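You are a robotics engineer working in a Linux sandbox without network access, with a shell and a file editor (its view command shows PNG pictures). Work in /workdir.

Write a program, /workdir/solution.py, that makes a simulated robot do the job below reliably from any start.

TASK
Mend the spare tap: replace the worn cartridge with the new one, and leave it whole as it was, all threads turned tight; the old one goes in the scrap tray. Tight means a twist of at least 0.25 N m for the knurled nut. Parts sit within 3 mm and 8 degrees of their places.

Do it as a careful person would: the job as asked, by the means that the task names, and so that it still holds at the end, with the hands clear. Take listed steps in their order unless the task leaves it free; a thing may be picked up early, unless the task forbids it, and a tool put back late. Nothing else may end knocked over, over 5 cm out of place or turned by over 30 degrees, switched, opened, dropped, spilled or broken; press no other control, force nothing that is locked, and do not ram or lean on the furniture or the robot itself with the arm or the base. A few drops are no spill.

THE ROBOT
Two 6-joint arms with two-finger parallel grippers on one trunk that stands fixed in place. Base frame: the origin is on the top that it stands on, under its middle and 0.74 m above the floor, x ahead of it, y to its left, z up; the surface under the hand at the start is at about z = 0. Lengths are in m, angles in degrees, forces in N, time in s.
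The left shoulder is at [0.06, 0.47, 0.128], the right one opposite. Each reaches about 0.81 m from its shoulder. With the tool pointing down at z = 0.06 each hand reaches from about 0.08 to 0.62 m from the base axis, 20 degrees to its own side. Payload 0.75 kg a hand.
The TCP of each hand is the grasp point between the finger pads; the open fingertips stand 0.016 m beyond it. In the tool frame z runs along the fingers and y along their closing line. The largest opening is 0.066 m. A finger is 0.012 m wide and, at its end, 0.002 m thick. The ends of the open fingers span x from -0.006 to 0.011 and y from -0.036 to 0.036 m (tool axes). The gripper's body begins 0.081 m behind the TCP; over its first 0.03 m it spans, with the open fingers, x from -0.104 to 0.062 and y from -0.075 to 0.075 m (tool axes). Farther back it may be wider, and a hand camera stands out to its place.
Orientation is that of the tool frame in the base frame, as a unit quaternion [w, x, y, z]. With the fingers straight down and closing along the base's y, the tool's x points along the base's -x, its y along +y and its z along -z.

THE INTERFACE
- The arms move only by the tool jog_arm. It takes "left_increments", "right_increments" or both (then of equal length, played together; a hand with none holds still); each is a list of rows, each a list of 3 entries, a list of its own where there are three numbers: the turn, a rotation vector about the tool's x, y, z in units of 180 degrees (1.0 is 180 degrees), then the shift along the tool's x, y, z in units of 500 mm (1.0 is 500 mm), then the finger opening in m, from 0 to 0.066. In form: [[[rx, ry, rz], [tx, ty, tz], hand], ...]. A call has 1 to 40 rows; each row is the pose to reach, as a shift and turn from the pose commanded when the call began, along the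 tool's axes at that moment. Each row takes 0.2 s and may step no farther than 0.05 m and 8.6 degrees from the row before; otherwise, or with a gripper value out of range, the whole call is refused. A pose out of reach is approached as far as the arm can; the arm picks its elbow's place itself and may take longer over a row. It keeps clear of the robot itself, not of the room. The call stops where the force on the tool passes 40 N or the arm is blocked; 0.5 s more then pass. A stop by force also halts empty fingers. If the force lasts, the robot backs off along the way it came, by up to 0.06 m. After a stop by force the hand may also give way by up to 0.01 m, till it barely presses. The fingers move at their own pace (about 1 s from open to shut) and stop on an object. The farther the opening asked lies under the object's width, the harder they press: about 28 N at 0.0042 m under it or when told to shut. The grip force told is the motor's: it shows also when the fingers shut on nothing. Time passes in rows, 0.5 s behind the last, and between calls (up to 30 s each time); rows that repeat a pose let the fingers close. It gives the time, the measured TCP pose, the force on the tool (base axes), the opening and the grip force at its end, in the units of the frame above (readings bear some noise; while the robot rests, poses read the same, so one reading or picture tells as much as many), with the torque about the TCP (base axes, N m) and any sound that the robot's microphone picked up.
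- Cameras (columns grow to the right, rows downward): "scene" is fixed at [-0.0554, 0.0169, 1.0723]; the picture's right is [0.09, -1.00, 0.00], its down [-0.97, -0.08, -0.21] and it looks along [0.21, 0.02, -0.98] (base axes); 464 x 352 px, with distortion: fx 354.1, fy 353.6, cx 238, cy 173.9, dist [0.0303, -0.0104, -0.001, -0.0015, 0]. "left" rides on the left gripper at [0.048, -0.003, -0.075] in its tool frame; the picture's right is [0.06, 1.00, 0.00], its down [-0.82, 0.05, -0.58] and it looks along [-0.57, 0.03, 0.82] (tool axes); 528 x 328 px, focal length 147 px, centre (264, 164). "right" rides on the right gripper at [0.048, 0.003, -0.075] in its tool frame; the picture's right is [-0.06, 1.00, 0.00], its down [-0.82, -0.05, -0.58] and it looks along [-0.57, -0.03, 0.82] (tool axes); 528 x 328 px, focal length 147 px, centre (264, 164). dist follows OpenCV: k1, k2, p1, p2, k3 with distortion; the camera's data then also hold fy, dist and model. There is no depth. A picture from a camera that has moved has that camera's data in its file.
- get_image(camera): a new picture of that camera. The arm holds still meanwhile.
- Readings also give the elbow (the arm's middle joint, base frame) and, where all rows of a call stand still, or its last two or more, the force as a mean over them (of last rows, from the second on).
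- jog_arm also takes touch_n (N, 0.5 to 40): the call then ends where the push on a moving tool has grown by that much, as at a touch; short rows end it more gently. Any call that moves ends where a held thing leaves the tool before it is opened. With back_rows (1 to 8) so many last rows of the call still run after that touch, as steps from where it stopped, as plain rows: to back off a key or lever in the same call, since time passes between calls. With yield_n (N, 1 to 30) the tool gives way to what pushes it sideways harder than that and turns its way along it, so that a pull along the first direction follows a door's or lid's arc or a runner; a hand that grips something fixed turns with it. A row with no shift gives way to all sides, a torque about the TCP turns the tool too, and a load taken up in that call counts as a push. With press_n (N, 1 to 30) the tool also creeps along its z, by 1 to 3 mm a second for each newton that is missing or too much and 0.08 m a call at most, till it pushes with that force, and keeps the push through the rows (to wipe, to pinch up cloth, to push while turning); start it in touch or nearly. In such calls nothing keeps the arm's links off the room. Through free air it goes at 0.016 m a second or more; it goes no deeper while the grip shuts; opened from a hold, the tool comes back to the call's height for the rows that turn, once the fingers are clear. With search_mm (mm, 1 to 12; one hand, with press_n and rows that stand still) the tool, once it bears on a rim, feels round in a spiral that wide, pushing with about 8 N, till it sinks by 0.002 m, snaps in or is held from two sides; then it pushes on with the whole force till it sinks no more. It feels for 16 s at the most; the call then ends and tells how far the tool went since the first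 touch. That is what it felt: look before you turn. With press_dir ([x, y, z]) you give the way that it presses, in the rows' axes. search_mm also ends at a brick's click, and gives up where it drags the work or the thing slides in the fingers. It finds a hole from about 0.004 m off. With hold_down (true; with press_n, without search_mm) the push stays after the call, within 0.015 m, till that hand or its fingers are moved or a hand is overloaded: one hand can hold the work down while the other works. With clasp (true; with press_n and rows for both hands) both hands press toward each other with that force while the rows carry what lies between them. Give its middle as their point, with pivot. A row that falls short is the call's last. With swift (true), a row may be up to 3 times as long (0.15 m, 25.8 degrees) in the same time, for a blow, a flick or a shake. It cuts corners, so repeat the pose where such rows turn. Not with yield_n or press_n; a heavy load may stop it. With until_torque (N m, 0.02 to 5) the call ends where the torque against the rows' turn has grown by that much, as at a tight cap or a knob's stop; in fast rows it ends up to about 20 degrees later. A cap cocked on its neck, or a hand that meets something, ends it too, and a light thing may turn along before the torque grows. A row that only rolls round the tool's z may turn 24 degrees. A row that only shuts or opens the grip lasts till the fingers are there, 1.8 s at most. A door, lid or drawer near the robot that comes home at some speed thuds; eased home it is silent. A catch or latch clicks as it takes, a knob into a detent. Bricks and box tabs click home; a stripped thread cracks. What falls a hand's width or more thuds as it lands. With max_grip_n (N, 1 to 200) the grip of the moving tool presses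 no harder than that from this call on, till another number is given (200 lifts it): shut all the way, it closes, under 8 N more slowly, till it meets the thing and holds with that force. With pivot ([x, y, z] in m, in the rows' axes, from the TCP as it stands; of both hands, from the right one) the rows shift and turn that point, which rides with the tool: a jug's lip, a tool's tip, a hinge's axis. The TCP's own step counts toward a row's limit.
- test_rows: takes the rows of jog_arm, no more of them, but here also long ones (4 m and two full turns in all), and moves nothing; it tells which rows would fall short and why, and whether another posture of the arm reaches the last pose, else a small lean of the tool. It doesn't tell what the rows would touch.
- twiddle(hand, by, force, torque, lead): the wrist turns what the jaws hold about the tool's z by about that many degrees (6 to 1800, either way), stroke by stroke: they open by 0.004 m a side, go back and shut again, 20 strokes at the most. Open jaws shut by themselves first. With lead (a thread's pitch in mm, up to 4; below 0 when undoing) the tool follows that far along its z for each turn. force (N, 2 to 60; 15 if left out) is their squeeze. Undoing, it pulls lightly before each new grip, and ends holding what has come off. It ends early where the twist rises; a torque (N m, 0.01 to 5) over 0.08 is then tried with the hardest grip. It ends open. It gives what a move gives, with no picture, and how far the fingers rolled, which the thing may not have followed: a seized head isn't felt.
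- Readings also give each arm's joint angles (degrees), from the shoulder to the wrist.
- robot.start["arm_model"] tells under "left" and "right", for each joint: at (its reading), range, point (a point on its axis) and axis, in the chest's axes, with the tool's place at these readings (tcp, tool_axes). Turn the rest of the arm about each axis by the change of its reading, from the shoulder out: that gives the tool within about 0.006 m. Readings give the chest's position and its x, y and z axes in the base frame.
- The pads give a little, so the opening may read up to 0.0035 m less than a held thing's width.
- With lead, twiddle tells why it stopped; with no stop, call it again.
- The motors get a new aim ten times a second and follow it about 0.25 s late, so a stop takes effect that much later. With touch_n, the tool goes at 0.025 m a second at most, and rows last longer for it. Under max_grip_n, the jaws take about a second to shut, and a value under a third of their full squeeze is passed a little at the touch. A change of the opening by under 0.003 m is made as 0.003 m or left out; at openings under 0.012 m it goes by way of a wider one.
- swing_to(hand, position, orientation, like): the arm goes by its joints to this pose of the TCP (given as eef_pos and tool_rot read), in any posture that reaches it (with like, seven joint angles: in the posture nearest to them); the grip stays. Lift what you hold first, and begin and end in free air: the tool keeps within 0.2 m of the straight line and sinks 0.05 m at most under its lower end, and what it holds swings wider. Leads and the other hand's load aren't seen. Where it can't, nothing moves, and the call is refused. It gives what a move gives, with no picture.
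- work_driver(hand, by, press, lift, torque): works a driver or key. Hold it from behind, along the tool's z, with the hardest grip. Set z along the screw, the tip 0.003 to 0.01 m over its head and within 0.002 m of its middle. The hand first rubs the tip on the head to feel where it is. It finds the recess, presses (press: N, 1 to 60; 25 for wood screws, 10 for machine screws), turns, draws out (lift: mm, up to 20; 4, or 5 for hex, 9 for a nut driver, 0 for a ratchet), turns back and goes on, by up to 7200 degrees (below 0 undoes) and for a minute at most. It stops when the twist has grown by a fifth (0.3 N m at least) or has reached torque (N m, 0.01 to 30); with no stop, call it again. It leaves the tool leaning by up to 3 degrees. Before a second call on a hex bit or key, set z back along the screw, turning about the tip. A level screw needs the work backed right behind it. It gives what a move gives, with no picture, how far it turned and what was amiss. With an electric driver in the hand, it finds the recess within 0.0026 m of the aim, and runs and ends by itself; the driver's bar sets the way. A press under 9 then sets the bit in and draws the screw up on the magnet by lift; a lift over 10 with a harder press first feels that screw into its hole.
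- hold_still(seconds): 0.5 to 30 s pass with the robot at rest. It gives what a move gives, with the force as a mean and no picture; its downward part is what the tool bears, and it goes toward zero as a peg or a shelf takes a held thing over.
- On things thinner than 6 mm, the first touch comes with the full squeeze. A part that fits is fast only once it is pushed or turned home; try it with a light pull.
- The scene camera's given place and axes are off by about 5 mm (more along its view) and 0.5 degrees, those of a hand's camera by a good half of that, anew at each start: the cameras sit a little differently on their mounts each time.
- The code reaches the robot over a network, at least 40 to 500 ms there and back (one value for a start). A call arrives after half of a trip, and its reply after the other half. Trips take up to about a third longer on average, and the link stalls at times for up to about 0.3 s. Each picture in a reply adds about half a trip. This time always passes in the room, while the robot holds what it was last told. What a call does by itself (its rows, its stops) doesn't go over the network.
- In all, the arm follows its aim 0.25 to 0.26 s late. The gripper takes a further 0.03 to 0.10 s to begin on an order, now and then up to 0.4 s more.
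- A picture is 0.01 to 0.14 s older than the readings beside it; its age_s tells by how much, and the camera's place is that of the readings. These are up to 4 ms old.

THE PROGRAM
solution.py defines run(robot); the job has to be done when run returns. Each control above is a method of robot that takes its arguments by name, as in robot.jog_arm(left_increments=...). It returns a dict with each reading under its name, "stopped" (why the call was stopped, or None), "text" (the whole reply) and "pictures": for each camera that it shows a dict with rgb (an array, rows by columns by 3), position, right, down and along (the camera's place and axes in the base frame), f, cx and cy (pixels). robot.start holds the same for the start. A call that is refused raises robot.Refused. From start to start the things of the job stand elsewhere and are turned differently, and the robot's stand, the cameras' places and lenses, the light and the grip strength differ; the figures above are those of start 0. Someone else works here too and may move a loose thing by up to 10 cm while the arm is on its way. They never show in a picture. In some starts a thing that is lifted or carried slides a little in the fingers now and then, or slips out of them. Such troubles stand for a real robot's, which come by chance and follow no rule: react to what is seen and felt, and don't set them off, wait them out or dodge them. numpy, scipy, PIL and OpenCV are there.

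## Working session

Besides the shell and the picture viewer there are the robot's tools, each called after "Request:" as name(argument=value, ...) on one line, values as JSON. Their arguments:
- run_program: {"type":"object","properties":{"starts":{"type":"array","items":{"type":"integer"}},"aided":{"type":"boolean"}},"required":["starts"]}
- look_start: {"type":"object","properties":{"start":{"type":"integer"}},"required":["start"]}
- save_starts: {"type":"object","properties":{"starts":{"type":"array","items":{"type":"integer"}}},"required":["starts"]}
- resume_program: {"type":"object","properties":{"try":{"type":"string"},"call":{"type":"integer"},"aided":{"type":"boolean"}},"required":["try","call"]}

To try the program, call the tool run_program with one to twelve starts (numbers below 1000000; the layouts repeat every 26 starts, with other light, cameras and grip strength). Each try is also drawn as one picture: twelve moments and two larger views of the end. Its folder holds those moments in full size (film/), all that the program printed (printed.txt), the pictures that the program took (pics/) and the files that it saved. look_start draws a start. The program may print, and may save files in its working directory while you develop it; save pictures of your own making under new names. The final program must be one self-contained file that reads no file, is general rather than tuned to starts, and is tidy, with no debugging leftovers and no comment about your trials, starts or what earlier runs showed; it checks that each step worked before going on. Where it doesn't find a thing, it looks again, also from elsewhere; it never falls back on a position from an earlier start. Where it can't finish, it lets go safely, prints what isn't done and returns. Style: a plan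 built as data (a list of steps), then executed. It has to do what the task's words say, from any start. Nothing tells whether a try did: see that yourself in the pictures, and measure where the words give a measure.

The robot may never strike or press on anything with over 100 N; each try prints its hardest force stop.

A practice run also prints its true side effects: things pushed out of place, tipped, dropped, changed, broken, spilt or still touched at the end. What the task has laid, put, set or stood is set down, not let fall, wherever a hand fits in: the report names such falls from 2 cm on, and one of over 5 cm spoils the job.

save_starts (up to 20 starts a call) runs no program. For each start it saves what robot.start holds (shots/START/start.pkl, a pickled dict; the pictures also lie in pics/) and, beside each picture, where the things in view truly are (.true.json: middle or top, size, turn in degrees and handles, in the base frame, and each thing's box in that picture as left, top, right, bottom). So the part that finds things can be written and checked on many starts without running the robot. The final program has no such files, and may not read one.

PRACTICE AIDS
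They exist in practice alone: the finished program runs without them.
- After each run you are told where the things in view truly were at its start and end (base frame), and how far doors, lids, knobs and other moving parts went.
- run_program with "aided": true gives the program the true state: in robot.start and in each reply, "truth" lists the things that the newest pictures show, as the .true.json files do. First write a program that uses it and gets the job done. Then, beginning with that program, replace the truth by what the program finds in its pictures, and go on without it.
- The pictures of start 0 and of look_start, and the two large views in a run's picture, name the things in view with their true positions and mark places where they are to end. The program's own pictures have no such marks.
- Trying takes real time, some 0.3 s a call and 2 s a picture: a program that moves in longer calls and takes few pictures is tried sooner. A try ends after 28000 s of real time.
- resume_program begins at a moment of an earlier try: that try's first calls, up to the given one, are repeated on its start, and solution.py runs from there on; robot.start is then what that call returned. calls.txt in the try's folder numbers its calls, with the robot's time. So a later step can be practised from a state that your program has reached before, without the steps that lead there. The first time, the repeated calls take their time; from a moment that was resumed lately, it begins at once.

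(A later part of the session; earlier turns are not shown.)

```bash
cd /workdir; cat src/c_vision.py
```

```text
# ---------------------------------------------------------------- pictures

Fit = namedtuple('Fit', 'support pose')
UNSEEN = .2  # what a hidden edge counts for
CHANGE = .07, .06, .05, .04  # more than grain makes of each plane
SHADE = .75  # how much of its light a shaded thing keeps
CELL = .003
TABLE = np.stack(np.meshgrid(np.arange(-.03, .67, CELL), np.arange(-.66, .66, CELL), [0], indexing='ij'), -1)[:, :, 0]
MIDDLE = (TABLE[..., 0] > 0) & (TABLE[..., 0] < .4) & (abs(TABLE[..., 1]) < .45)


def ranked(fits):
    return sorted(fits, key=lambda fit: -fit.support)


def best(fits):
    return ranked(fits)[0]


def alike(difference):
    """Whether two colours differ by no more than grain and shade do."""
    return ((difference > [-.13, -.07, -.047]) & (difference < [.12, .09, .06])).all(-1)


def cells_of(points):
    return np.rint((points - TABLE[0, 0])[:, :2] / CELL).astype(np.int32)


class View:
    """A picture as planes of coolness, redness, yellowness and light, and its camera's pose."""

    def __init__(self, picture):
        red, green, blue = cv2.split(cv2.GaussianBlur(picture['rgb'].astype(np.float32), (0, 0), .6))
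        self.planes = np.dstack([(blue - red) / (blue + red + 12), (red - green) / (red + green + 12),
                                 (green - blue) / (green + blue + 12), np.sqrt((red + green + blue) / 765)])
        axes = np.column_stack([picture['right'], picture['down'], picture['along']])
        self.camera = pose(Rotation.from_matrix(axes).as_matrix(), picture['position'])
        self.focal = picture['f']
        self.middle = np.array([picture['cx'], picture['cy']]) - .5
        self.hidden = np.zeros(red.shape, np.uint8)

    def project(self, place, points):
        """Pixels and depths of points that are given in the frame place."""
        local = carried(inverse(self.camera) @ place, points)
        depth = np.maximum(local[..., 2:], .004)
        return self.focal * local[..., :2] / depth + self.middle, depth

    def sample(self, pixels):
        flat = pixels.reshape(-1, pixels.shape[-2], 2).astype(np.float32)
        values = cv2.remap(self.planes, flat[..., 0], flat[..., 1], cv2.INTER_LINEAR, borderMode=cv2.BORDER_REPLICATE)
        return values.reshape(pixels.shape[:-1] + (4,))

    def inside(self, pixels):
        return (pixels > 2).all(-1) & (pixels < np.subtract(self.hidden.shape[::-1], 3)).all(-1)

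    def visible(self, pixels, hidden):
        shown = self.inside(pixels)
        column, row = np.rint(pixels[shown]).astype(int).T
        shown[shown] = hidden[row, column] == 0
        return shown

    def hide(self, place, solids, hidden=None, border=2):
        """Leaves what lies behind these solids out of the fits to come."""
        hidden = self.hidden if hidden is None else hidden
        for solid in solids:
            hull = cv2.convexHull(np.rint(self.project(place, solid.corners)[0]).astype(np.int32))
            cv2.fillConvexPoly(hidden, hull, 1)
            cv2.polylines(hidden, [hull], True, 1, border)

    def keep_changes(self, before, blue=False):
        """Leaves out all that shows as in an earlier picture from about the same place, shaded or not; maybe but blue."""
        light = [(view.planes[..., 3] * 255).astype(np.uint8) for view in (self, before)]
        flow = cv2.DISOpticalFlow_create(cv2.DISOpticalFlow_PRESET_FAST).calc(*light, None)
        old = before.sample(np.dstack(np.indices(self.hidden.shape)[::-1]) + flow)
        old[..., 3] *= np.median(self.planes[..., 3] / (old[..., 3] + 1e-6))
        near = np.ones((3, 3), np.uint8)
        beyond = np.maximum(self.planes - cv2.dilate(old, near), cv2.erode(old, near) * [1, 1, 1, SHADE] - self.planes)
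        self.hidden |= before.hidden
        self.changed = ((beyond > CHANGE).any(-1) | blue & (self.planes[..., 0] > .3)) & (self.hidden == 0)
        self.hidden |= cv2.dilate(cv2.blur(self.changed.astype(np.float32), (7, 7)), near) < .12

    def novelty(self, place, solids):
        """How new a thing there is to the picture: 1 where a good part of its silhouette has changed."""
        silhouette = np.zeros_like(self.hidden)
        self.hide(place, solids, silhouette, 1)
        return min(self.changed[silhouette > 0].sum() / (.3 * silhouette.sum() + 1), 1)

    def edges(self, place, solids, gap=2.):
        """Points on the edges that the model turns to the camera: position, pixel, outward normal, contrast and share."""
        hidden = np.zeros_like(self.hidden)
        found = [(np.zeros((0, 3)), np.zeros((0, 2)), np.zeros((0, 2)), np.zeros((0, 5)), np.zeros(0))]
        eye = carried(inverse(place), self.camera[:3, 3])
        for solid in solids[::-1 if eye[2] > 0 else 1]:
            elevation = unit(eye - solid.corners.mean(0))[2]
            for contrast, line, (low, high) in solid.edges:
                if not low <= elevation <= high:
                    continue
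                if line is None:
                    hull = cv2.convexHull(self.project(place, solid.corners)[0].astype(np.float32), returnPoints=False)
                    line = solid.corners[np.r_[hull[:, 0], hull[0]]]
                start, depth = self.project(place, line)
                run = np.diff(start, axis=0)
                length = np.linalg.norm(run, axis=1) + 1e-9
                passed = np.r_[0, np.cumsum(length)]
                along = np.arange(gap / 2, min(passed[-1], 4000), gap)
                side = np.searchsorted(passed, along) - 1
                share = ((along - passed[side]) / length[side])[:, None]
                pixels = start[side] + run[side] * share
                share = share * depth[side] / (share * depth[side] + (1 - share) * depth[side + 1])
                points = line[side] * (1 - share) + line[side + 1] * share
                sense = np.sign(cv2.contourArea(start.astype(np.float32), oriented=True))
                normals = run[side][:, ::-1] * [sense, -sense] / length[side, None]
                shown = self.visible(pixels, hidden) | ~self.inside(pixels)
                count = shown.sum()
                found.append((points[shown], pixels[shown], normals[shown], np.tile(contrast, (count, 1)),
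                              np.full(count, 1 / max(count, 8))))
            self.hide(place, [solid], hidden)
        return [np.concatenate(column) for column in zip(*found)]

    def strength(self, pixels, normals, contrast):
        """How much the picture looks like the wanted edge at these pixels."""
        step = (self.sample(pixels - .8 * normals) - self.sample(pixels + .8 * normals)) * contrast[..., :4]
        return np.where(contrast[..., 4], step.sum(-1), np.linalg.norm(step, axis=-1))

    def nearest_edge(self, pixels, normals, contrast, reach):
        """The distance along each normal to the likeliest edge, and that edge's weight."""
        steps = np.arange(-reach - .5, reach + .51, .25)
        values = self.strength(pixels[:, None] + normals[:, None] * steps[:, None], normals[:, None], contrast[:, None])
        middle = values[:, 2:-2]
        peaks = (middle >= values[:, 1:-3]) & (middle > values[:, 3:-1]) & (middle > 0)
        best = np.argmax(peaks * middle * np.exp(-.5 * (steps[2:-2] / reach) ** 2), 1)
        rows = np.arange(len(best))
        before, top, behind = (values[rows, best + k] for k in (0, 2, 4))
        finer = np.clip(.25 * (before - behind) / np.minimum(before - 2 * top + behind, -1e-6), -.3, .3)
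        return steps[best + 2] + finer, peaks[rows, best] * np.clip(top / .4, 0, 1) ** 2

    def slide(self, place, solids, reach):
        """Slides the model level by up to reach: its best score and pose."""
        points, pixels, normals, contrast, _ = self.edges(place, solids, 3.)
        inside = np.flatnonzero(self.inside(pixels))
        if len(inside) < 12:
            return Fit(0., place)
        few = inside[::1 + len(inside) // 120]
        points, normals, contrast = carried(place, points[few]), normals[few], contrast[few]
        stride = max(self.project(np.eye(4), points)[1].mean() / self.focal, reach / 60, .0003)
        span = np.arange(-round(reach / stride), round(reach / stride) + 1) * stride
        moves = np.stack(np.meshgrid(span, span, [0]), -1).reshape(-1, 1, 3)
        pixels = self.project(np.eye(4), points + moves)[0]
        values = np.clip(self.strength(pixels, normals, contrast) / .6, -.3, 1)
        scores = np.where(self.visible(pixels, self.hidden), values, UNSEEN).mean(1)
        return Fit(scores.max(), shift(*moves[np.argmax(scores), 0]) @ place)

    def fit(self, place, solids, spread, pivot, expected=None, reaches=(3, 2, 1.5, 1.5), evenly=False):
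        """Fits a pose to the edges; spread is how far it may shift and turn (about pivot) from expected.

        Its support is the share that shows of the edges in sight; or, evenly, of each edge whether hidden or not.
        """
        def moved(change):
            return shift(*change[:3]) @ turn(change[3:], pivot) @ expected

        expected = place if expected is None else expected
        spread = np.asarray(spread, float)
        offset = place @ inverse(expected)
        change = np.r_[carried(offset, pivot) - pivot, turn_of(offset)]
        for reach in reaches:
            points, pixels, normals, contrast, shares = self.edges(moved(change), solids)
            shown = self.visible(pixels, self.hidden)
            if shown.sum() < 12:
                return Fit(0., expected)
            points, pixels, normals, contrast = points[shown], pixels[shown], normals[shown], contrast[shown]
            misses, weights = self.nearest_edge(pixels, normals, contrast, reach)
            slopes = np.column_stack([((self.project(moved(change + nudge), points)[0] - pixels) * normals).sum(1)
                                      for nudge in np.diag(spread) / 1000]) * 1000
            step = np.zeros(6)
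            for softness in (1., .6, .4, .3, .3):
                trust = weights / (1 + ((misses - slopes @ step) / (reach * softness)) ** 2)
                step = np.linalg.solve(slopes.T @ (slopes * trust[:, None]) + np.eye(6),
                                       slopes.T @ (trust * misses) - change / spread)
            change = change + step * spread
        agreeing = np.full(len(shown), UNSEEN)
        agreeing[shown] = np.sqrt(weights) * (abs(misses - slopes @ step) < .8)
        return Fit(np.average(agreeing, weights=shares if evenly else shown), moved(change))

    def tints(self, points):
        """The colours that show at those of the points which are in sight."""
        pixels = self.project(np.eye(4), points)[0]
        return self.sample(pixels)[self.visible(pixels, self.hidden), :3]

    def from_above(self, height):
        """The picture laid on a level plane over the table, each plane less the wood's; and where it shows."""
        pixels, depth = self.project(shift(z=height), TABLE)
        shown = self.visible(pixels, self.hidden) & (depth[..., 0] > .02)
        planes = self.sample(pixels)
        warm = shown & (planes[..., 0] < -.1) & (planes[..., 1] < .25)
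        return (planes - np.median(planes[warm], 0), shown) if warm.any() else (planes, warm)

    def wood(self):
        """The cells of the table that show bare."""
        planes, shown = self.from_above(0)
        coolness, _, _, light = np.moveaxis(self.sample(self.project(np.eye(4), TABLE)[0]), -1, 0)
        sunlit = (light > .9) & (coolness < -.04)
        return shown & (alike(cv2.GaussianBlur(planes, (0, 0), 1.5)[..., :3]) | sunlit)

    def patch(self, tint, size, height, yaws):
        """The rectangle on the table that stands out most by its tint: its score and pose."""
        planes, shown = self.from_above(height)
        colour = np.clip(planes @ tint[:4] + tint[4], 0, 1) * shown
        fits = []
        for yaw in yaws:
            means = []
            for kernel in footprint(size, yaw), footprint(np.add(size, .04), yaw) - footprint(size, yaw):
                seen = cv2.filter2D(shown.astype(float), -1, kernel, borderType=cv2.BORDER_CONSTANT)
                means.append(cv2.filter2D(colour, -1, kernel, borderType=cv2.BORDER_CONSTANT)
                             / np.maximum(seen, .9 * kernel.sum()))
            scores = (means[0] - means[1]) * MIDDLE
            fits.append(Fit(scores.max(), standing(TABLE[np.unravel_index(np.argmax(scores), scores.shape)], yaw)))
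        return best(fits)


def shadow(points):
    """The cells of the table under these points and between them."""
    return cv2.fillConvexPoly(np.zeros(TABLE.shape[:2], np.uint8), cv2.convexHull(cells_of(points)[:, ::-1].copy()), 1)


def grown(heights, margin):
    size = 2 * round(abs(margin) / CELL) + 1
    return (cv2.dilate if margin > 0 else cv2.erode)(heights, cv2.getStructuringElement(cv2.MORPH_ELLIPSE, (size, size)))


class Relief:
    """How high things stand on the table. What is neither known nor bare is taken to be no higher than a basket."""
    MARGINS = .015, .006, 0, -.009

    def __init__(self, things, bare):
        known = np.zeros(bare.shape, np.float32)
        known[:, [0, -1]] = known[-1] = 1
        for place, solids in things:
            for solid in placed(place, solids):
                known = np.maximum(known, shadow(solid.corners) * np.float32(solid.corners[:, 2].max()))
        self.room = cv2.distanceTransform((bare & (known == 0)).astype(np.uint8), cv2.DIST_L2, 5) * CELL
        feared = np.maximum(known, np.float32(.08) * ~bare)
        self.maps = [(grown(known, margin / 3) - .007, grown(feared, margin) - .003) for margin in self.MARGINS]

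    def tightness(self, *outlines):
        """How many of the margins are not kept by the points of the fingers and those of the rest of the arm."""
        cells = [tuple(np.clip(cells_of(points), 0, np.subtract(TABLE.shape[:2], 1)).T) for points in outlines]
        return sum(any((heights[under] > points[:, 2]).any() for heights, under, points in zip(maps, cells, outlines))
                   for maps in self.maps)


def footprint(size, yaw=0.):
    """A turned rectangle as a mask with the table's grid."""
    span = np.arange(-44, 45) * CELL
    local = carried(turn(-UP * yaw), np.stack(np.meshgrid(span, span, [0], indexing='ij'), -1)[:, :, 0])
    return (abs(local[..., :2]) <= np.divide(size, 2)).all(-1).astype(float)


def fit_tap(view, guess, mounted, reach, yaws=(0,), rise=.004):
    """Fits the tap: first its plate, then its top, whose offset from the plate tells its lean."""
    model = tap_model(mounted)
    plate, top = only(model, 'plate'), only(model[:3]) + model[3:]
    place = best(view.slide(guess @ turn(UP * yaw), plate, reach) for yaw in yaws).pose
    place = view.fit(place, plate, [.01, .01, rise / 4, .3, .3, 5], place[:3, 3], reaches=(4, 3, 2)).pose
    fits = []
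    for start in place, shift(z=-rise) @ place, shift(z=rise) @ place:
        aside = (view.slide(start, top, min(reach, .016)).pose - start)[:3, 3]
        leaning = turn(np.degrees(np.cross(UP, aside) / .14), start[:3, 3]) @ start
        fits.append(view.fit(leaning, model, [.01, .01, rise / 4, 4, 4, 4], carried(place, UP * .14)))
    return best(fits)


def fit_leaflet(view, tap):
    """Fits the leaflet, which stands behind the tap."""
    card = LEAFLET[-1:]
    starts = [view.slide(standing(tap[:3, 3] + [x, y, 0], yaw), card, .028)
              for x in (.1, .15, .2) for y in np.arange(-.15, .16, .05) for yaw in range(-21, 22, 3)]
    return best(view.fit(place, card, [.01, .01, .002, 1, 1, 3], place[:3, 3], reaches=(4, 3, 2, 1.5))
                for _, place in ranked(starts)[:4])


def along_sight(view, place, rise):
    """The pose that is higher by rise and shows at the same place of the picture."""
    sight = view.camera[:3, 3] - place[:3, 3]
    return shift(*sight * rise / sight[2]) @ place


def ribless(part):
    return [solid for solid in part.solids if solid.name != 'rib']


def fit_part(view, place, part, tilt=3.):
    """Fits a part that is about at place."""
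    support, place = view.fit(place, ribless(part), [.003, .003, .002, tilt, tilt, 5], middle_of(part, place), evenly=True)
    if part.name == NUT.name and tilt_of(place) < 45:  # its top is even, its hollow side is not
        face = np.array([circle(radius, NUT.height) for radius in np.arange(.014, .0201, .001)])
        light = view.sample(view.project(place, face)[0])[..., 3]
        support -= np.clip(np.median(np.ptp(light, axis=0)) / light.mean() - .06, 0, .1) * 2
    if part is WASHER:  # it is grey
        tints = view.sample(view.project(place, circle(.0135, WASHER.height / 2))[0])[:, :3]
        support *= min(.5 + np.mean((abs(tints) < [.15, .09, .09]).all(1)), 1)
    return Fit(support, place)


def fit_loose(view, guess, part, reach):
    """Fits a part that rests as guessed, but may be off by reach and by some millimetres in height."""
    starts = [view.slide(along_sight(view, guess, rise), ribless(part), reach) for rise in np.arange(-.006, .007, .003)]
    return best(fit_part(view, place, part, 1.5) for _, place in ranked(starts)[:4])


def fit_hanging(view, seat, part):
    """Fits a part that has fallen on to the tap."""
    tilts = [np.eye(4)] + [turn(carried(turn(UP * yaw), (tilt, 0, 0))) for yaw in range(0, 360, 45) for tilt in (13, 27)]
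    rises = np.arange(0, max(part.entry + .006, .175 - part.seat - part.height), .004)
    starts = [view.slide(seat @ shift(z=rise) @ tilt @ turn(UP * yaw), ribless(part), .007)
              for rise in rises for tilt in tilts for yaw in range(0, 360 if part is HANDLE else 1, 90)]
    hanging = best(fit_part(view, place, part, 4) for _, place in ranked(starts)[:6])
    seated = fit_part(view, seat, part, 1)
    return Fit(hanging.support, seat) if seated.support > hanging.support - .1 and not part.keyed else hanging


def likely_poses(view, spots, part, reach):
    """The poses, the likeliest first, in which a part may have come to rest within reach of one of these spots."""
    extent = np.linalg.norm(corners_of(part.solids) - UP * part.height / 2, axis=1).max()
    turns = round(extent * view.focal / view.camera[2, 3])
    fits = []
    for rest in part.rests:
        yaws = [0] if abs(rest[2, 2]) > .99 and part is not HANDLE else np.arange(turns) * 360 / turns
        starts = [ranked(view.slide(laid(part, turn(UP * yaw) @ rest, spot), ribless(part), reach) for yaw in yaws)
                  for spot in spots]
        for _, place in ranked(fit for turned in starts for fit in turned[:4])[:4 + len(spots) // 3]:
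            fits.append(best(fit_part(view, along_sight(view, place, rise), part) for rise in (-.005, 0, .005)))
    marks = [[0, 0, 0], [0, 0, .04], [-.06 * (part is HANDLE), 0, 0]]
    distinct = []
    for fit in ranked(fits):
        if all(abs(carried(fit.pose, marks) - carried(other.pose, marks)).max() > .01 for other in distinct):
            distinct.append(fit)
    return distinct


def fit_held(view, tool, hold, part, fresh):
    """Fits the pose of a part in the fingers, which centre it along their closing line.

    A fresh hold may be off across the fingers; later the part can only have slid down or swung.
    """
    def fitted(changes, spread):
        starts = [view.slide(change @ hold, part.solids, 0) for change in changes]
        return best(view.fit(place, part.solids, spread + [4 if part.keyed else .01], PAD, reaches=(2, 1.5, 1.5))
                    for _, place in ranked(starts)[:4])

    view = copy.copy(view)
    view.camera = inverse(tool) @ view.camera
    if fresh:
        depths = np.arange(-.006, .0061, .002) if part is NEW else [0]
        return fitted([shift(x, 0, z) for x in np.arange(-.005, .0051, .001) for z in depths],
                      [.001, .0003, .001 if part is NEW else .0002, .3, 2 if part is NEW else .3])
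    firm = fitted([np.eye(4)], [.0005, .0003, .0002, .3, .3])
    overlap = TIPS - carried(hold, corners_of(part.solids))[:, 2].min()
    moved = fitted([shift(*-slid * tool[2, :3]) @ turn((0, swing, 0), PAD)
                    for slid in np.arange(0, np.clip(overlap, .001, .025), .0015) for swing in range(-16, 17, 4)],
                   [.0003, .0003, .001, .3, 1.5])
    return moved if moved.support > firm.support + .12 else firm


def has_washer(view, place, tap):
    """Whether the dark grey washer lies at place: a cartridge's top is as light as its stem, or far bluer."""
    stem = np.median(view.sample(view.project(tap, box((-.003, 0, .003), (-.003, 0, .003), (.175, .18)))[0]), 0)
    pixels, depth = view.project(place, circle(.013, WASHER.height))
    coolness, _, _, light = view.sample(pixels)[depth[:, 0] <= np.median(depth)].T
    return np.mean((coolness < stem[0] + .26) & (light < .75 * stem[3])) > .6


def lever_is_right(view, place):
    """Whether a handle's lever points as at place, and not a quarter or half turn off."""
    lever = HANDLE._replace(solids=HANDLE.solids[1:2])
    right, *wrong = (fit_part(view, place @ turn(UP * yaw) @ DROOP, lever).support for yaw in range(0, 360, 90))
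    return right > max(wrong)


def rib_of(view, place):
    """How red the rib of a cartridge at place shows, and the cartridge's pose by it."""
    rib = np.array([[-.0165, y, z] for y in (-.001, .001) for z in np.arange(.016, .033, .002)])
    facing = heading((place - view.camera)[:3, 3])
    poses = [standing(place[:3, 3], facing + yaw) for yaw in range(-70, 71)]
    red = view.sample(np.array([view.project(option, rib)[0] for option in poses]))[..., 1].mean(1)
    red = red - np.median(red)
    weights = np.clip(red - red.max() / 2, 0, None)
    return Fit(red.max(), poses[round(np.average(np.arange(len(poses)), weights=weights + 1e-9))])
```

```bash
cd /workdir; cat src/d_arm.py src/e_grasps.py
```

```text
# ---------------------------------------------------------------- arms

OPEN = .066
TOUCH = 5.5  # N: more than the joints' friction shows
TUG = 11.
CRUISE = .24
APPROACH = .05  # from how far over a grasp the hand comes straight down
ELBOW_ROOM = .1  # how far the elbow may swing out behind the shoulder


class Arm:
    """One arm with its hand and camera.

    The hand truly leans against what the motors read, and the camera sits a little off its given
    place. Both are measured in pictures, and pose is the reading with that lean put right.
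    """

    def __init__(self, robot, side):
        start = robot.start
        self.robot, self.side = robot, side
        self.outward = 1 if side == 'left' else -1
        model = start['arm_model'][side]
        self.shoulder = np.add(start['chest position'], model['point'][1])
        joints = [model['point'][k] for k in (1, 3, 5)] + [model['tcp']]
        self.lengths = np.linalg.norm(np.diff(joints, axis=0), axis=1)
        self.lean, self.leaning = np.eye(3), True
        self.opening = OPEN
        self.part = self.hold = self.span = None  # what it holds, that part's pose in the tool, and its width
        self.ready = False  # whether that part is held as it is needed
        self.level = None  # the height at which this arm has felt the tap to stand
        self.note(start)
        view = View(start['pictures'][side])
        view.camera = self.given_mount = inverse(self.reading) @ view.camera
        model = fingers(self.width)
        found = view.fit(view.slide(np.eye(4), model, .007).pose, model, [.0025] * 3 + [.3] * 3,
                         view.camera[:3, 3], np.eye(4), (5, 3, 2, 1.5))
        self.mount = inverse(found.pose) @ self.given_mount

    def note(self, reply):
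        w, x, y, z = reply[f'{self.side}_tool_rot']
        self.reading = pose(Rotation.from_quat([x, y, z, w]).as_matrix(), reply[f'{self.side}_eef_pos'])
        self.width = reply[f'{self.side}_width']
        self.force = np.array(reply[f'{self.side}_force'])
        self.twist = reply[f'{self.side}_ft_torque'][2]
        self.reply = reply

    @property
    def pose(self):
        return pose(self.lean @ self.reading[:3, :3], self.reading[:3, 3])

    @property
    def height(self):
        return self.reading[2, 3]

    def look(self):
        view = View(self.robot.get_image(camera=self.side)['pictures'][self.side])
        self.reading = view.camera @ inverse(self.given_mount)
        view.camera = self.pose @ self.mount
        view.hide(self.pose, fingers(self.width))
        return view

    def rows(self, changes):
        return {f'{self.side}_increments': [[(turn_of(change) / 180).tolist(), (change[:3, 3] * 2).tolist(), self.opening]
                                            for change in changes]}

    def changes(self, targets):
        return [inverse(self.reading) @ pose(self.lean.T @ target[:3, :3], target[:3, 3]) for target in targets]

    def play(self, changes, **options):
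        """Runs rows, given as changes of the tool frame; tells whether they were stopped."""
        self.note(self.robot.jog_arm(**self.rows(changes), **options))
        stopped = self.reply['stopped'] or ''
        if self.part and self.reply[f'{self.side}_grip_force'] < 5:
            self.note(self.robot.hold_still(seconds=1))
        if self.part and (self.width < self.span - .004 or 'left the tool' in stopped):
            slip, self.part = Slip(self.part, self.pose @ self.hold), None
            self.grip(OPEN)
            raise slip
        return bool(stopped)

    def joints(self, place):
        """Where the elbow and the wrist are with the tool at place."""
        upper, fore, hand = self.lengths
        way = carried(place, -UP * hand) - self.shoulder
        span = np.linalg.norm(way)
        along = min((span ** 2 + upper ** 2 - fore ** 2) / (2 * span), upper)
        elbow = way * along / span + unit(UP - way * way[2] / span ** 2) * math.sqrt(upper ** 2 - along ** 2)
        return self.shoulder + elbow, self.shoulder + way

    def shortfall(self, place):
        """The level direction in which a pose has to give if it stretches or folds the arm too far; else None."""
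        elbow, wrist = self.joints(place)
        out = unit((wrist - self.shoulder) * [1, 1, 0])
        if np.linalg.norm(wrist - self.shoulder) > sum(self.lengths[:2]) - .012:
            return -out
        if (self.shoulder - elbow) @ out > ELBOW_ROOM or unit(wrist - elbow) @ place[:3, 2] < -.5:
            return out
        return None

    def within(self, place):
        """The nearest pose to place that neither stretches nor folds the arm too far."""
        for _ in range(100):
            if (way := self.shortfall(place)) is None:
                break
            place = shift(*way * .005) @ place
        return place

    def hinge(self, place):
        """The axis round which the wrist is bent; its length is the sine of the bend."""
        elbow, wrist = self.joints(place)
        return np.cross(unit(wrist - elbow), place[:3, 2])

    def rolled(self, place):
        return math.degrees(math.atan2(*self.hinge(place) @ place[:3, :2]))

    def reaches(self, place):
        """Whether a pose leaves all joints clear of their ends, and the wrist bent the usual way."""
        across = unit(np.cross(UP, self.joints(place)[1] - self.shoulder))
        return self.shortfall(place) is None and self.hinge(place) @ across > .2 and abs(self.rolled(place)) < 165

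    def above(self, place):
        """Where the tool is clear of the table over place; a hand that cannot lean so up there is straightened."""
        high = raised(place, max(CRUISE, place[2, 3]))
        lean = lean_of(high @ turn((180, 0, 0)))
        for share in 0, .25, .5, .75, 1:
            tool = self.within(turn(lean * share, high[:3, 3]) @ high)
            if self.reaches(tool):
                break
        return tool

    def outlines(self, tool, *openings):
        """The points of the fingers, and those of the hand and forearm, on the way down to this pose."""
        hover = shift(z=APPROACH) @ tool
        top = self.above(hover)
        way = [tool, shift(z=APPROACH / 2) @ tool] + [between(hover, top, share) for share in (0, .2, .4, .6, .8)]
        tips = np.vstack([PAD] + [blades(opening) for opening in openings])
        forearms = np.array([np.linspace(*self.joints(place), 12) for place in way])
        return (np.vstack([carried(place, tips) for place in way]),
                np.vstack([carried(place, HAND) for place in way]
                          + [(forearms[..., None, :] + circle(.035, -.035)[::8]).reshape(-1, 3)]))

    def move(self, *waypoints, pace=.03, **options):
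        """Goes straight from waypoint to waypoint, by at most pace a row."""
        targets = [self.pose]
        for waypoint in waypoints:
            start = targets[-1]
            change = inverse(start) @ waypoint
            count = math.ceil(max(np.linalg.norm(change[:3, 3]) / pace, np.linalg.norm(turn_of(change)) / 8, 1))
            targets += [between(start, waypoint, (row + 1) / count) for row in range(count)]
        changes = [np.eye(4)] + self.changes(targets[1:])
        return any(self.play([inverse(changes[first]) @ change for change in changes[first + 1:first + 41]], **options)
                   for first in range(0, len(changes) - 1, 40))

    def travel(self, target, wary=False):
        """Goes over everything on the table and comes down to target; the joints' slack is then taken up."""
        first, last = self.above(self.pose), self.above(shift(z=.012) @ target)
        middle = min((between(first, last, .5) @ turn(UP * roll) for roll in (0, 180)),
                     key=lambda place: abs(self.rolled(first) + self.rolled(last) - 2 * self.rolled(place)))
        way = [first, self.within(middle), last]
        if apart(self.pose, target) < .04 and np.linalg.norm(turn_of(target @ inverse(self.pose))) < 30:
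            way = [shift(z=max(self.height - target[2, 3], .012)) @ target]
        stopped = self.move(*way) or self.move(target, **({'touch_n': 12} if wary else {}))
        miss = inverse(target) @ self.pose
        if stopped or np.linalg.norm(miss[:3, 3]) > .025 or np.linalg.norm(turn_of(miss)) > 9:
            raise Trouble(f'the {self.side} arm did not get to where it was sent')

    def grip(self, opening):
        self.opening = opening
        self.play([np.eye(4)])

    def lower(self, target, feel=0., play=.05):
        """Sinks to target, or by up to feel beyond it; tells whether something held the tool up.

        The last stretch is steered from the wrist, whose joints have the least slack, by at most play.
        """
        steered = np.zeros(3)
        while (left := self.height - target[2, 3] + feel) > .001:
            now = self.pose
            miss, roll = (target - now)[:3, 3] * [.7, .7, 0], turn_of(target @ inverse(now)) * .7
            miss = np.clip(steered + miss, -play, play) - steered
            steered += miss
            if left > .02 + feel and play > .01:
                aim = shift(*miss - UP * min((left - feel) / 3, .012)) @ turn(roll, now[:3, 3]) @ now
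            else:
                swing = np.degrees(np.cross(now[:3, 2], miss) / self.lengths[2])
                aim = (shift(z=-np.clip(left / 2, .0015, .003)) @ turn(swing, carried(now, -UP * self.lengths[2]))
                       @ turn(UP * roll[2] * (play > .01), now[:3, 3]) @ now)
            if self.move(aim) or self.force[2] > TOUCH:
                return True
        return False

    def rise(self, height, clear=.02):
        """Goes straight up to a height, steering till it has risen by clear; tells whether it came free."""
        start = self.pose
        for _ in range(8):
            if self.height < start[2, 3] + clear:
                self.move(shift(*(start - self.pose)[:2, 3] * .7, .007) @ self.pose)
                if self.force[2] < -TUG:
                    return False
        return not self.move(raised(start, height), pace=.012)

    def ease(self):
        """Takes the push off the tool."""
        for _ in range(8):
            if self.force[2] > TOUCH:
                self.move(shift(z=np.clip(self.force[2] / 6000, .0015, .004)) @ self.pose)

    def press(self, force, **options):
        """Pushes straight down."""
        self.play([np.eye(4)] * 3, press_n=force, press_dir=(-self.pose[2, :3]).tolist(), **options)

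    def roll(self, degrees, advance=0., pace=8., **options):
        """Rolls the tool about its own axis, and shifts it along that axis."""
        count = max(math.ceil(abs(degrees) / pace), 1)
        return self.play([shift(z=advance * share) @ turn(UP * degrees * share)
                          for share in np.arange(1, count + 1) / count], **options)

    def wind(self, angle):
        """Rolls the wrist to this angle from the middle of its range."""
        self.roll(angle - self.rolled(self.reading), pace=23.)

    def straighten(self, place):
        """Takes the hand's lean from a thing that must stand upright; gives that thing's pose put right."""
        correction = turn(lean_of(place), self.reading[:3, 3])
        self.lean = correction[:3, :3] @ self.lean
        self.leaning = np.linalg.norm(lean_of(place)) > 1.5
        return correction @ place



# ---------------------------------------------------------------- grasps
# The fingers' closing line stays level. A hand that leans one way to take a part and the other way to set
# it down gives it a quarter turn: so a part that has fallen over is stood up again.

READY, UPRIGHT, ON_SIDE, OVERTURNED = range(4)  # how far a grasp gets a part; ready: held as it is needed
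PITCHES = 0, -20, 20, -35, 40, 50
PITCH_RANGE = -35, 55  # beyond these the hand would meet the table

Grasp = namedtuple('Grasp', 'stage yaw pitch grip')
Righting = namedtuple('Righting', 'stage pitch lacking')


def holding(point, yaw=0., pitch=0.):
    """The tool's pose with its pads on a point."""
    return shift(*point) @ pointing_down(yaw, pitch) @ shift(*-PAD)


def opening_for(width):
    return min(width + .02, OPEN)


def is_lying(place):
    return 45 < tilt_of(place) < 155


def rests_alike(first, second):
    return first[:3, 2] @ second[:3, 2] > .7


def is_low(part, place):
    """Whether a part is taken with the fingertips on the ground."""
    return part.height < .05 and tilt_of(place) < 45


def tool_for(part, place, grasp):
    """The tool's pose for a grasp. Its yaw counts from a lying part's axis, or from a lever or rib."""
    facing = heading(place[:3, 2]) if is_lying(place) else heading(place[:3, 0]) * part.keyed
    if is_low(part, place):
        point = middle_of(part, place) + UP * (TIPS - PAD[2] - part.height / 2)
    else:
        point = carried(place, UP * grasp.grip.height)
    return holding(point, facing + grasp.yaw, grasp.pitch)


def pinched(hold, grip):
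    """A part's pose in the tool once the fingers have brought its axis into the plane between them."""
    middle, axis = carried(hold, UP * grip.height), hold[:3, 2]
    return shift(y=-middle[1]) @ turn(np.degrees(np.cross(axis, unit(axis * [1, 0, 1]))), middle) @ hold


def righting(part, hold):
    """How a held part is best set down: how it then rests, the hand's pitch, and how far it has to tip by itself."""
    tilt = math.degrees(math.atan2(-hold[0, 2], -hold[2, 2]))
    ways = []
    for stage, goal in (UPRIGHT, 0), (ON_SIDE, 90), (ON_SIDE, -90), (OVERTURNED, 180):
        wanted = wrapped(tilt - goal)
        pitch = np.clip(wanted, *PITCH_RANGE)
        if abs(wanted - pitch) < (42 if part is HANDLE and stage == UPRIGHT else 21):
            ways.append(Righting(stage, pitch, wanted - pitch))
    return min(ways, key=lambda way: (way.stage * (part is not WORN), abs(way.pitch + way.lacking)))


def grasps(part, place, usual):
    """The grasps for a resting part, each with its cost; usual is the yaw and pitch that it needs at the tap."""
    tilt = tilt_of(place)
    yaws = (0, 180) if is_lying(place) else range(-180, 180, 15)
    if part is HANDLE and not is_lying(place):
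        yaws = (90, -90) if tilt > 90 else (0, 30, -30, 150, -150, 180)
    options = []
    for yaw, pitch, waist in product(yaws, {*PITCHES, usual[1]}, part.waists if is_lying(place) else part.waists[:1]):
        grasp = Grasp(READY, yaw, pitch, waist)
        hold = inverse(tool_for(part, place, grasp)) @ place
        stage, _, lacking = righting(part, hold)
        if part is HANDLE and tilt > 45 and hold[2, 2] < -.2:  # a finger would come down on the lever
            continue
        if tilt < 10 and pitch == usual[1] and (yaw == usual[0] or not part.keyed):
            grasp = grasp._replace(grip=part.grip)
        elif part is not WORN:
            grasp = grasp._replace(stage=stage)
        options.append((70 * grasp.stage + abs(lacking) + abs(pitch) / 3 + abs(yaw) / 15 + 20 * part.waists.index(waist), grasp))
    return sorted(options)


def placings(part, hold):
    """The ways to set a held part on the origin: its pose as it leaves the fingers, and at rest."""
    stage, pitch, lacking = righting(part, hold)
    turned = pose(hold[:3, :3])
    first = -heading((pointing_down(0, pitch) @ turned)[:3, 0]) if stage == UPRIGHT and part.keyed else 0
    for yaw in sorted(range(-180, 180, 30), key=abs):
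        yield [laid(part, pointing_down(first + yaw, lean) @ turned, np.zeros(3)) for lean in (pitch, pitch + lacking)]
```

```bash
cd /workdir; sed -n 1,400p src/f_job.py
```

```text
# ---------------------------------------------------------------- the job

Mark = namedtuple('Mark', 'name tint size height yaws least')
PLATE = Mark('tap', (5, 0, 0, 0, -1.1), (.12, .15), .015, range(-42, 43, 6), .15)
SCRAP = Mark('scrap tray', (0, 5, 0, 0, -.5), (.13, .11), .015, range(-45, 46, 15), .3)
FRESH = Mark('new cartridge', (5, 0, 0, 0, -1.5), (.03, .03), .02, [0], .15)
Sight = namedtuple('Sight', 'arm view relief fits')
HOVER = .228
LIKELY, SURE, CERTAIN, CLEAR = .25, .4, .52, .6  # shares of a model's edges that are found in the picture
TIGHT = .46  # N m: the twist asked for, the wrist's own friction and a margin
STROKE = 300
THREAD = 900  # a nut that stops after less of a turn is not down on the cartridge
NUDGES = .0015 * np.array([(0, 0), (1, 0), (-1, 0), (0, 1), (0, -1)])
OUTLOOKS = {(x, y): shift(ahead, y, .27) @ pointing_down(0, pitch)  # by the spot that each shows best
            for y in (-.3, -.1, .1, .3) for x, ahead, pitch in ((.34, .36, 0), (.22, .3, -14), (.1, .22, -28))}
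TILES = TABLE[8:205:17, 24:420:17].reshape(-1, 3)
TILE = TABLE[:17:2, :17:2].reshape(-1, 3) - TABLE[8, 8] + UP * .01


class Job:
    """What is known of the tap and the loose things, and the steps of the repair."""

    def __init__(self, robot):
        self.left, self.right = Arm(robot, 'left'), Arm(robot, 'right')
        self.refusal = robot.Refused
        self.main = self.right  # the arm that works on the tap
        self.eye = None  # the arm that has last measured it
        self.mounted = [WORN] + STACK
        self.tap = self.leaflet = None
        self.bare = np.zeros(TABLE.shape[:2], bool)
        self.before = {}  # the picture from each outlook before the work began
        self.places = {}  # the last known pose of each loose part
        self.resting = set()  # those that should still rest as they were left
        self.failures = []  # the tool's poses in the grasps that have failed since the last good one
        self.turned = 0

    # -------------------------------------------- the room

    @property
    def holder(self):
        return next((arm for arm in (self.left, self.right) if arm.part), None)

    def other(self, arm):
        return self.left if arm is self.right else self.right

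    def nearer(self, place):
        return self.left if place[1, 3] > 0 else self.right

    def clear(self, arm):
        """Takes a hand out of the way."""
        home = shift(.3, .39 * arm.outward, .28) @ pointing_down()
        if np.linalg.norm((home - arm.pose)[:3, 3]) > .03:
            arm.travel(home)

    def things(self, but=None):
        """The poses and solids of all that is known to stand on the table."""
        loose = [(place, PARTS[name].solids) for name, place in self.places.items() if not but or name != but.name]
        return [(np.eye(4), TRUNK), (self.tap, tap_model(self.mounted)), (self.leaflet, LEAFLET)] + loose

    def floor(self, point, doubt=0.):
        """The heights that the ground may have round a point: the table's, or that of the tap's plate."""
        plate = BODY[0].corners.max(0)
        outside = (abs(carried(inverse(self.tap), point)[:2]) - plate[:2]).max()
        return [.002] * int(outside >= -doubt) + [plate[2]] * int(outside < doubt)

    def leave(self, part, place):
        self.places[part.name] = place
        self.resting.add(part.name)

    def failed_at(self, place):
        return [tool for tool in self.failures if apart(tool, place) < .035]

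    def stretch(self, arm, yaw=None):
        """The hand's yaw against the tap, and how far it has to swing its fingers ahead to reach over it."""
        yaw = heading(self.tap[:3, 3] - arm.shoulder) - yaw_of(self.tap) if yaw is None else yaw
        for pitch in range(0, 55, 5):
            if arm.shortfall(raised(self.tap @ pointing_down(yaw, pitch), CRUISE + .01)) is None:
                return yaw, pitch
        raise Trouble(f'the tap is out of the {arm.side} arm\'s reach')

    def approach(self, arm, part):
        """The hand's yaw and pitch at the tap for a part."""
        return self.stretch(arm, -90) if part is NEW else self.stretch(arm) if part is WORN else (0, 0)

    # -------------------------------------------- looking at the tap and the table

    def look(self, arm, fresh=False):
        """Takes a picture; a part in the fingers is measured in it, and then left out."""
        view = arm.look()
        if arm.part:
            found = fit_held(view, arm.pose, arm.hold, arm.part, fresh)
            if found.support > LIKELY:
                arm.hold = found.pose
            view.hide(arm.pose @ arm.hold, arm.part.solids)
        return view

    def look_from(self, arm, x, y, z, pitch=0.):
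        self.clear(self.other(arm))
        arm.travel(arm.within(shift(x, y, z) @ pointing_down(0, pitch)))
        return self.look(arm)

    def sightings(self, mark, outlooks):
        """Looks for a patch of colour from one outlook after the other."""
        for arm, x, y in outlooks:
            view = self.look_from(arm, x, y, .27, -8)
            if mark is not PLATE:
                view.hide(self.tap, [Solid('plate', box((-.08, .08), (-.095, .095), (0, .02)))] + BODY[1:])
            found = view.patch(mark.tint, mark.size, mark.height, mark.yaws)
            if found.support > mark.least:
                yield found.pose

    def find_tap(self):
        outlooks = [(self.right, .28, -.12), (self.left, .28, .12), (self.right, .2, -.22), (self.left, .36, .16)]
        for guess in self.sightings(PLATE, outlooks):
            arm = self.nearer(guess)
            view = self.look_from(arm, *guess[:2, 3], .25)
            found = fit_tap(view, guess, self.mounted, .05, np.arange(-48, 49, 6) - yaw_of(guess))
            if found.support > SURE:
                self.tap = arm.straighten(found.pose)
                self.main = self.nearer(self.tap)
                return
        raise Trouble('the tap is not to be seen')

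    def over_tap(self, arm, yaw=0., pitch=0.):
        """Brings a hand to where its camera shows the whole tap."""
        self.clear(self.other(arm))
        hover = arm.within(raised(self.tap @ turn(UP * yaw) @ shift(-.004 * pitch) @ pointing_down(0, pitch), HOVER))
        change = inverse(hover) @ arm.pose
        if np.linalg.norm(change[:3, 3]) > .008 or np.linalg.norm(turn_of(change)) > 2:
            arm.travel(hover)

    def see_tap(self, arm, yaw=0., pitch=0.):
        """Measures the tap, and the hand's lean by it; gives the picture."""
        reaches = iter([.012, .03, .12])
        reach = next(reaches)
        for _ in range(6):
            self.over_tap(arm, yaw, pitch)
            view = self.look(arm)
            guess, rise = (self.tap, .004) if arm.level is None else (raised(self.tap, arm.level), .0002)
            leans = (-5, 0, 5) if arm.leaning else (0,)
            found = best(fit_tap(view, turn((x, y, 0), arm.pose[:3, 3]) @ guess, self.mounted, reach,
                                 range(-30, 31, 6) if reach > .1 else (0,), rise) for x in leans for y in leans)
            if found.support < CERTAIN:
                reach = next(reaches, reach)
                continue
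            before, self.tap = self.tap, arm.straighten(found.pose)
            view.camera, self.eye = arm.pose @ arm.mount, arm
            if abs(self.tap[1, 3]) > .04:
                self.main = self.nearer(self.tap)
            if apart(before, self.tap) < .012 and not arm.leaning:
                return view
            reach = .012
        raise Trouble('the tap does not look as it should')

    def find_leaflet(self):
        for ahead, pitch in (.02, 25), (.05, 15), (-.02, 35):
            view = self.look_from(self.main, self.tap[0, 3] + ahead, self.tap[1, 3], .26, pitch)
            view.hide(self.tap, tap_model(self.mounted))
            support, self.leaflet = fit_leaflet(view, self.tap)
            if support > SURE:
                return
        raise Trouble('the leaflet is not to be seen')

    def map_table(self, arm=None, outlooks=((.24, .25, -8), (.35, .29, 0))):
        arm = arm or self.main
        for x, y, pitch in outlooks:
            view = self.look_from(arm, x, y * arm.outward, .28, pitch)
            view.hide(self.tap, tap_model(self.mounted))
            self.bare |= view.wood()

    def survey(self, outlook, but=None):
        """The picture from an outlook, with the joints always set alike, and without the known things."""
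        place = OUTLOOKS[outlook]
        arm = self.nearer(place)
        self.clear(self.other(arm))
        arm.opening = OPEN
        arm.travel(pose(arm.lean @ place[:3, :3], place[:3, 3]))
        view = arm.look()
        self.leave_out(view, but)
        return view

    def note_table(self):
        arm = self.other(self.main)
        self.see_tap(arm, *self.stretch(arm))
        for outlook in sorted(OUTLOOKS, key=lambda outlook: outlook[1] * self.main.outward):
            self.before[outlook] = self.survey(outlook)
        self.see_tap(self.main)

    def find_tray(self):
        arm = self.right
        for tray in self.sightings(SCRAP, [(arm, .21, -.24), (arm, .28, -.3), (arm, .26, -.14)]):
            return tray
        raise Trouble('the scrap tray is not to be seen')

    def find_new(self):
        arm = self.left
        for guess in self.sightings(FRESH, [(arm, .22, .2), (arm, .2, .12), (arm, .24, .3)]):
            if sight := self.find_loose(arm, NEW, guess):
                self.leave(NEW, sight.fits[0].pose)
                return
        raise Trouble('the new cartridge is not to be seen')

    # -------------------------------------------- looking for a part

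    def leave_out(self, view, part):
        """Leaves all known things but this part out of a picture; gives their relief as the picture places them."""
        things = []
        for place, solids in self.things(part):
            found = view.slide(place, solids, .024)
            things.append((found.pose if found.support > .33 else place, solids))
        for place, solids in things:
            view.hide(place, [solid for solid in solids if solid.name != 'plate'], border=3)
        view.hide(things[1][0], PLATE_EDGES, border=3)
        return Relief(things, self.bare | view.wood())

    def look_closely(self, arm, part, point, yaw=None):
        """Takes a picture of a point of the ground from as near as the hand gets with nothing in the way."""
        def hindrance(tool):
            sight = np.linspace(point + UP * .012, (tool @ arm.mount)[:3, 3], 40)
            return relief.tightness(*arm.outlines(tool, OPEN)), relief.tightness(sight) > 2

        self.clear(self.other(arm))
        relief = Relief(self.things(part), self.bare)
        to_tap, outward = self.tap[:3, 3] - point, heading(point - arm.shoulder)
        if yaw is None:
            yaw = heading(to_tap) if np.linalg.norm(to_tap) < .12 else 0
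        tools = [shift(*point) @ pointing_down(*angles) @ shift(z=-distance) for distance in (.12, .15, .18, .21)
                 for angles in ((yaw, 0), (yaw, 20), (outward, 20), (outward, 40), (outward, -20))]
        arm.opening = OPEN
        arm.travel(min([*filter(arm.reaches, tools), arm.above(tools[0])], key=hindrance))
        return arm.look()

    def find_loose(self, arm, part, guess, changes=None):
        """Looks whether a part is near a place, and how it may rest there; gives None if it is not.

        What it seems to be has to show in a picture of the table's changes too, if there is one.
        """
        def support(fit):
            if changes:
                other = fit_loose(changes, fit.pose, part, .025)
                return (fit.support + other.support * changes.novelty(other.pose, part.solids)) / 2
            return fit.support - .2 * (part.name in self.resting and not rests_alike(fit.pose, guess))

        middle = middle_of(part, guess)
        spots = [np.array([*middle[:2], height]) for height in self.floor(middle, .02)]
        view = self.look_closely(arm, part, spots[0])
        relief = self.leave_out(view, part)
        fits = ranked(Fit(support(fit), fit.pose) for fit in likely_poses(view, spots, part, .03)[:8])
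        return Sight(arm, view, relief, fits[:5]) if fits[0].support > SURE else None

    def clues(self, part):
        """Where a part seems to be, each place with the picture of the table's changes that shows it; the near first."""
        last = self.places[part.name][:2, 3]
        doubtful = []
        for outlook in sorted(OUTLOOKS, key=lambda outlook: math.dist(outlook, last)):
            view = self.survey(outlook, part)
            view.keep_changes(self.before[outlook], part is NEW)
            tiles = [tile for tile in TILES if math.dist(tile[:2], outlook) < .28 and len(view.tints(tile + TILE)) > 3]
            spots = [tile + UP * height for tile in tiles for height in self.floor(tile, .03)]
            fits = ranked(Fit(support * view.novelty(place, part.solids), place)
                          for support, place in likely_poses(view, spots, part, .027))[:5]
            yield from ((place, view) for support, place in fits if support > CERTAIN)
            doubtful += [Fit(support, (place, view)) for support, place in fits if LIKELY < support <= CERTAIN]
        yield from (clue for _, clue in ranked(doubtful)[:12])

    def take_hanging(self, arm, part, least, tries):
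        """Takes a part from the tap if it seems to have fallen on to it; tells whether it has."""
        if len(self.failed_at(self.tap)) >= tries:
            return False
        self.over_tap(arm, *self.approach(arm, part))
        view = arm.look()
        support, place = fit_hanging(view, self.tap @ shift(z=part.seat), part)
        if support < least or part is WASHER and not has_washer(view, place, self.tap):
            return False
        self.pull(arm, part, place)
        return True

    def find_rib(self, sight):
        """The pose of the standing new cartridge by its rib, which is looked for from several sides; or None."""
        view, place = sight.view, sight.fits[0].pose
        for yaw in -30, -120, 60, None:
            rib = rib_of(view, place)
            if rib.support > .1:
                return rib.pose
            if yaw is not None:
                view = self.look_closely(sight.arm, NEW, place[:3, 3], yaw)
                place = fit_loose(view, place, NEW, .012).pose
        return None

    # -------------------------------------------- taking

    def take(self, arm, part, place, tool, grip, feel=0.):
        """Comes down on a part and grips it; with feel, the fingertips first find what it stands on."""
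        self.failures.append(tool)
        if arm.lower(tool, feel):
            if arm.height > tool[2, 3] + .005 + feel / 3:
                arm.rise(arm.height + .05)
                raise Trouble(f'the fingers met something on their way to the {part.name}')
            place = shift(z=arm.height - tool[2, 3]) @ place
            arm.ease()
        opening = arm.opening
        arm.grip(0.)
        if abs(arm.width - grip.width + .001) > .002:
            arm.grip(max(opening_for(arm.width), opening))
            arm.rise(arm.height + .05)
            raise Trouble(f'the fingers did not get the {part.name}')
        arm.part, arm.hold, arm.span = part, pinched(inverse(arm.pose) @ place, grip), arm.width
        self.places.pop(part.name, None)
        self.resting.discard(part.name)
        self.failures.clear()
        self.look(arm, True)
        return place

    def pull(self, arm, part, place):
        """Lifts a part off the tap; gives where it was found. A thin part that hangs high is gripped deep."""
        yaw, pitch = self.approach(arm, part)
        feel = .006 * (part is RING)
        deeper = np.clip((place - self.tap)[2, 3] - part.seat, 0, .004) * (part.height < .01)
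        yaw += yaw_of(place if part.keyed else self.tap)
        askew = tilt_of(place) > 15 and not part.keyed and part is not WORN
        if askew:  # the fingers close along the line that it has tipped about
            yaw += (heading(place[:3, 2]) - yaw + 90) % 180 - 90
        tool = holding(carried(place, UP * part.grip.height) - UP * deeper, yaw, pitch)
        arm.opening = .037 if feel and not askew else opening_for(part.grip.width)
        if askew or part is HANDLE and abs(wrapped(yaw - yaw_of(self.tap))) > 10 or apart(tool, arm.pose) > .015:
            arm.travel(raised(tool, max(HOVER, tool[2, 3] + .03)))
        place = self.take(arm, part, place, tool, part.grip, feel)
        arm.ready = part is WORN or tilt_of(place) < 8 and not (part.keyed and place[2, 3] > part.seat + .01)
        if self.mounted and self.mounted[-1].name == part.name:
            self.mounted.pop()
        if not arm.rise(HOVER + .01, part.entry):
            arm.lower(tool, .005)
            self.release(arm)
            self.mounted.append(PARTS[part.name])
            raise Trouble(f'the {part.name} does not come off')
        return place

    def feasible(self, arm, part, place, relief, stage=OVERTURNED):
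        """The grasps up to this stage that an arm can make: the cost of each, how tight it is, and the tool's pose."""
        for cost, grasp in grasps(part, place, self.approach(arm, part) if part is NEW else (0, 0)):
            tool, width = tool_for(part, place, grasp), grasp.grip.width
            if grasp.stage <= stage and arm.reaches(tool) and arm.reaches(shift(z=APPROACH) @ tool):
                tightness = relief.tightness(*arm.outlines(tool, width, opening_for(width)))
                if tightness < len(Relief.MARGINS):
                    yield cost, tightness, grasp, tool

    def choose(self, sight, part, place, least):
        """The best grasp from the least stage on, and how tight it is. The fingers want even ground to come down on."""
        arm, view = sight.arm, copy.deepcopy(sight.view)
        view.hide(place, part.solids)
        lowest = carried(place, corners_of(part.solids))[:, 2].min()
        around = view.tints(np.vstack([circle(part.waists[0].width / 2 + gap, lowest) for gap in (.008, .016, .024)])
                            + middle_of(part, place) * [1, 1, 0])
        options = []
        for cost, tightness, grasp, tool in self.feasible(arm, part, place, sight.relief):
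            across = np.outer([-1, 1], grasp.grip.width / 2 + np.arange(.004, .026, .003))
            landing = box(np.linspace(-.012, .012, 7), across.flat, [0])
            tints = view.tints(carried(standing([*carried(tool, PAD)[:2], lowest], heading(tool[:3, 1]) + 90), landing))
            clutter = np.sum(~alike(tints - np.median(around, 0))) / len(landing) if len(around) else 0
            failed = sum(np.linalg.norm(turn_of(inverse(tool) @ other)) < 25 for other in self.failed_at(tool))
            cost += (0, 10, 40, 150)[tightness] + 400 * max(clutter - .06, 0) * (tool[2, 3] < lowest + .045) + 40 * failed
            if grasp.stage >= least:
                options.append((cost, grasp, tightness))
        return min(options)[1:] if options else (None, len(Relief.MARGINS))

    def make_room(self, arm, part, place):
        """Moves aside a parked part that hems in the part at place."""
        middle = middle_of(part, place) * [1, 1, 0]
        gaps = [(np.linalg.norm((carried(self.places[other.name], corners_of(other.solids)) - middle)[:, :2], axis=1).min(), other.name)
                for other in STACK if other.name in self.resting - {part.name}]
        if gaps and min(gaps)[0] < part.waists[0].width / 2 + .03:
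            self.fetch(arm, PARTS[min(gaps)[1]])
            self.bare &= np.linalg.norm(TABLE - middle, axis=-1) > .08
            self.park(arm)
            raise Trouble(f'the {part.name} was hemmed in')

    def pick(self, sight, part):
        """Takes a loose part. A second look, from over the grasp, settles how it rests."""
        arm = sight.arm
        self.clear(self.other(arm))
        for looks in 1, 2, 3:
            place, least = sight.fits[0].pose, READY
            self.places[part.name] = place
            if part is NEW and tilt_of(place) < 10:
                rib = self.find_rib(sight)
                place, least = (place, UPRIGHT) if rib is None else (rib, READY)
            grasp, tightness = self.choose(sight, part, place, least)
            if part.name not in self.resting and (tightness > 1 or sight.fits[0].support < CLEAR or self.failed_at(place)):
                self.make_room(arm, part, place)
            if not grasp:
                self.failures += [place] * 2
                raise Trouble(f'there is no way to take the {part.name}')
            tool, arm.opening = tool_for(part, place, grasp), opening_for(grasp.grip.width)
            top = carried(place, corners_of(part.solids))[:, 2].max()
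            arm.travel(raised(tool, top + .044), tightness > 0)
            view = arm.look()
            relief = self.leave_out(view, part)
            again = [fit_loose(view, fit.pose, part, .01) for fit in sight.fits]
            fits = [Fit((looks * old.support + new.support) / (looks + 1), new.pose) for old, new in zip(sight.fits, again)]
```

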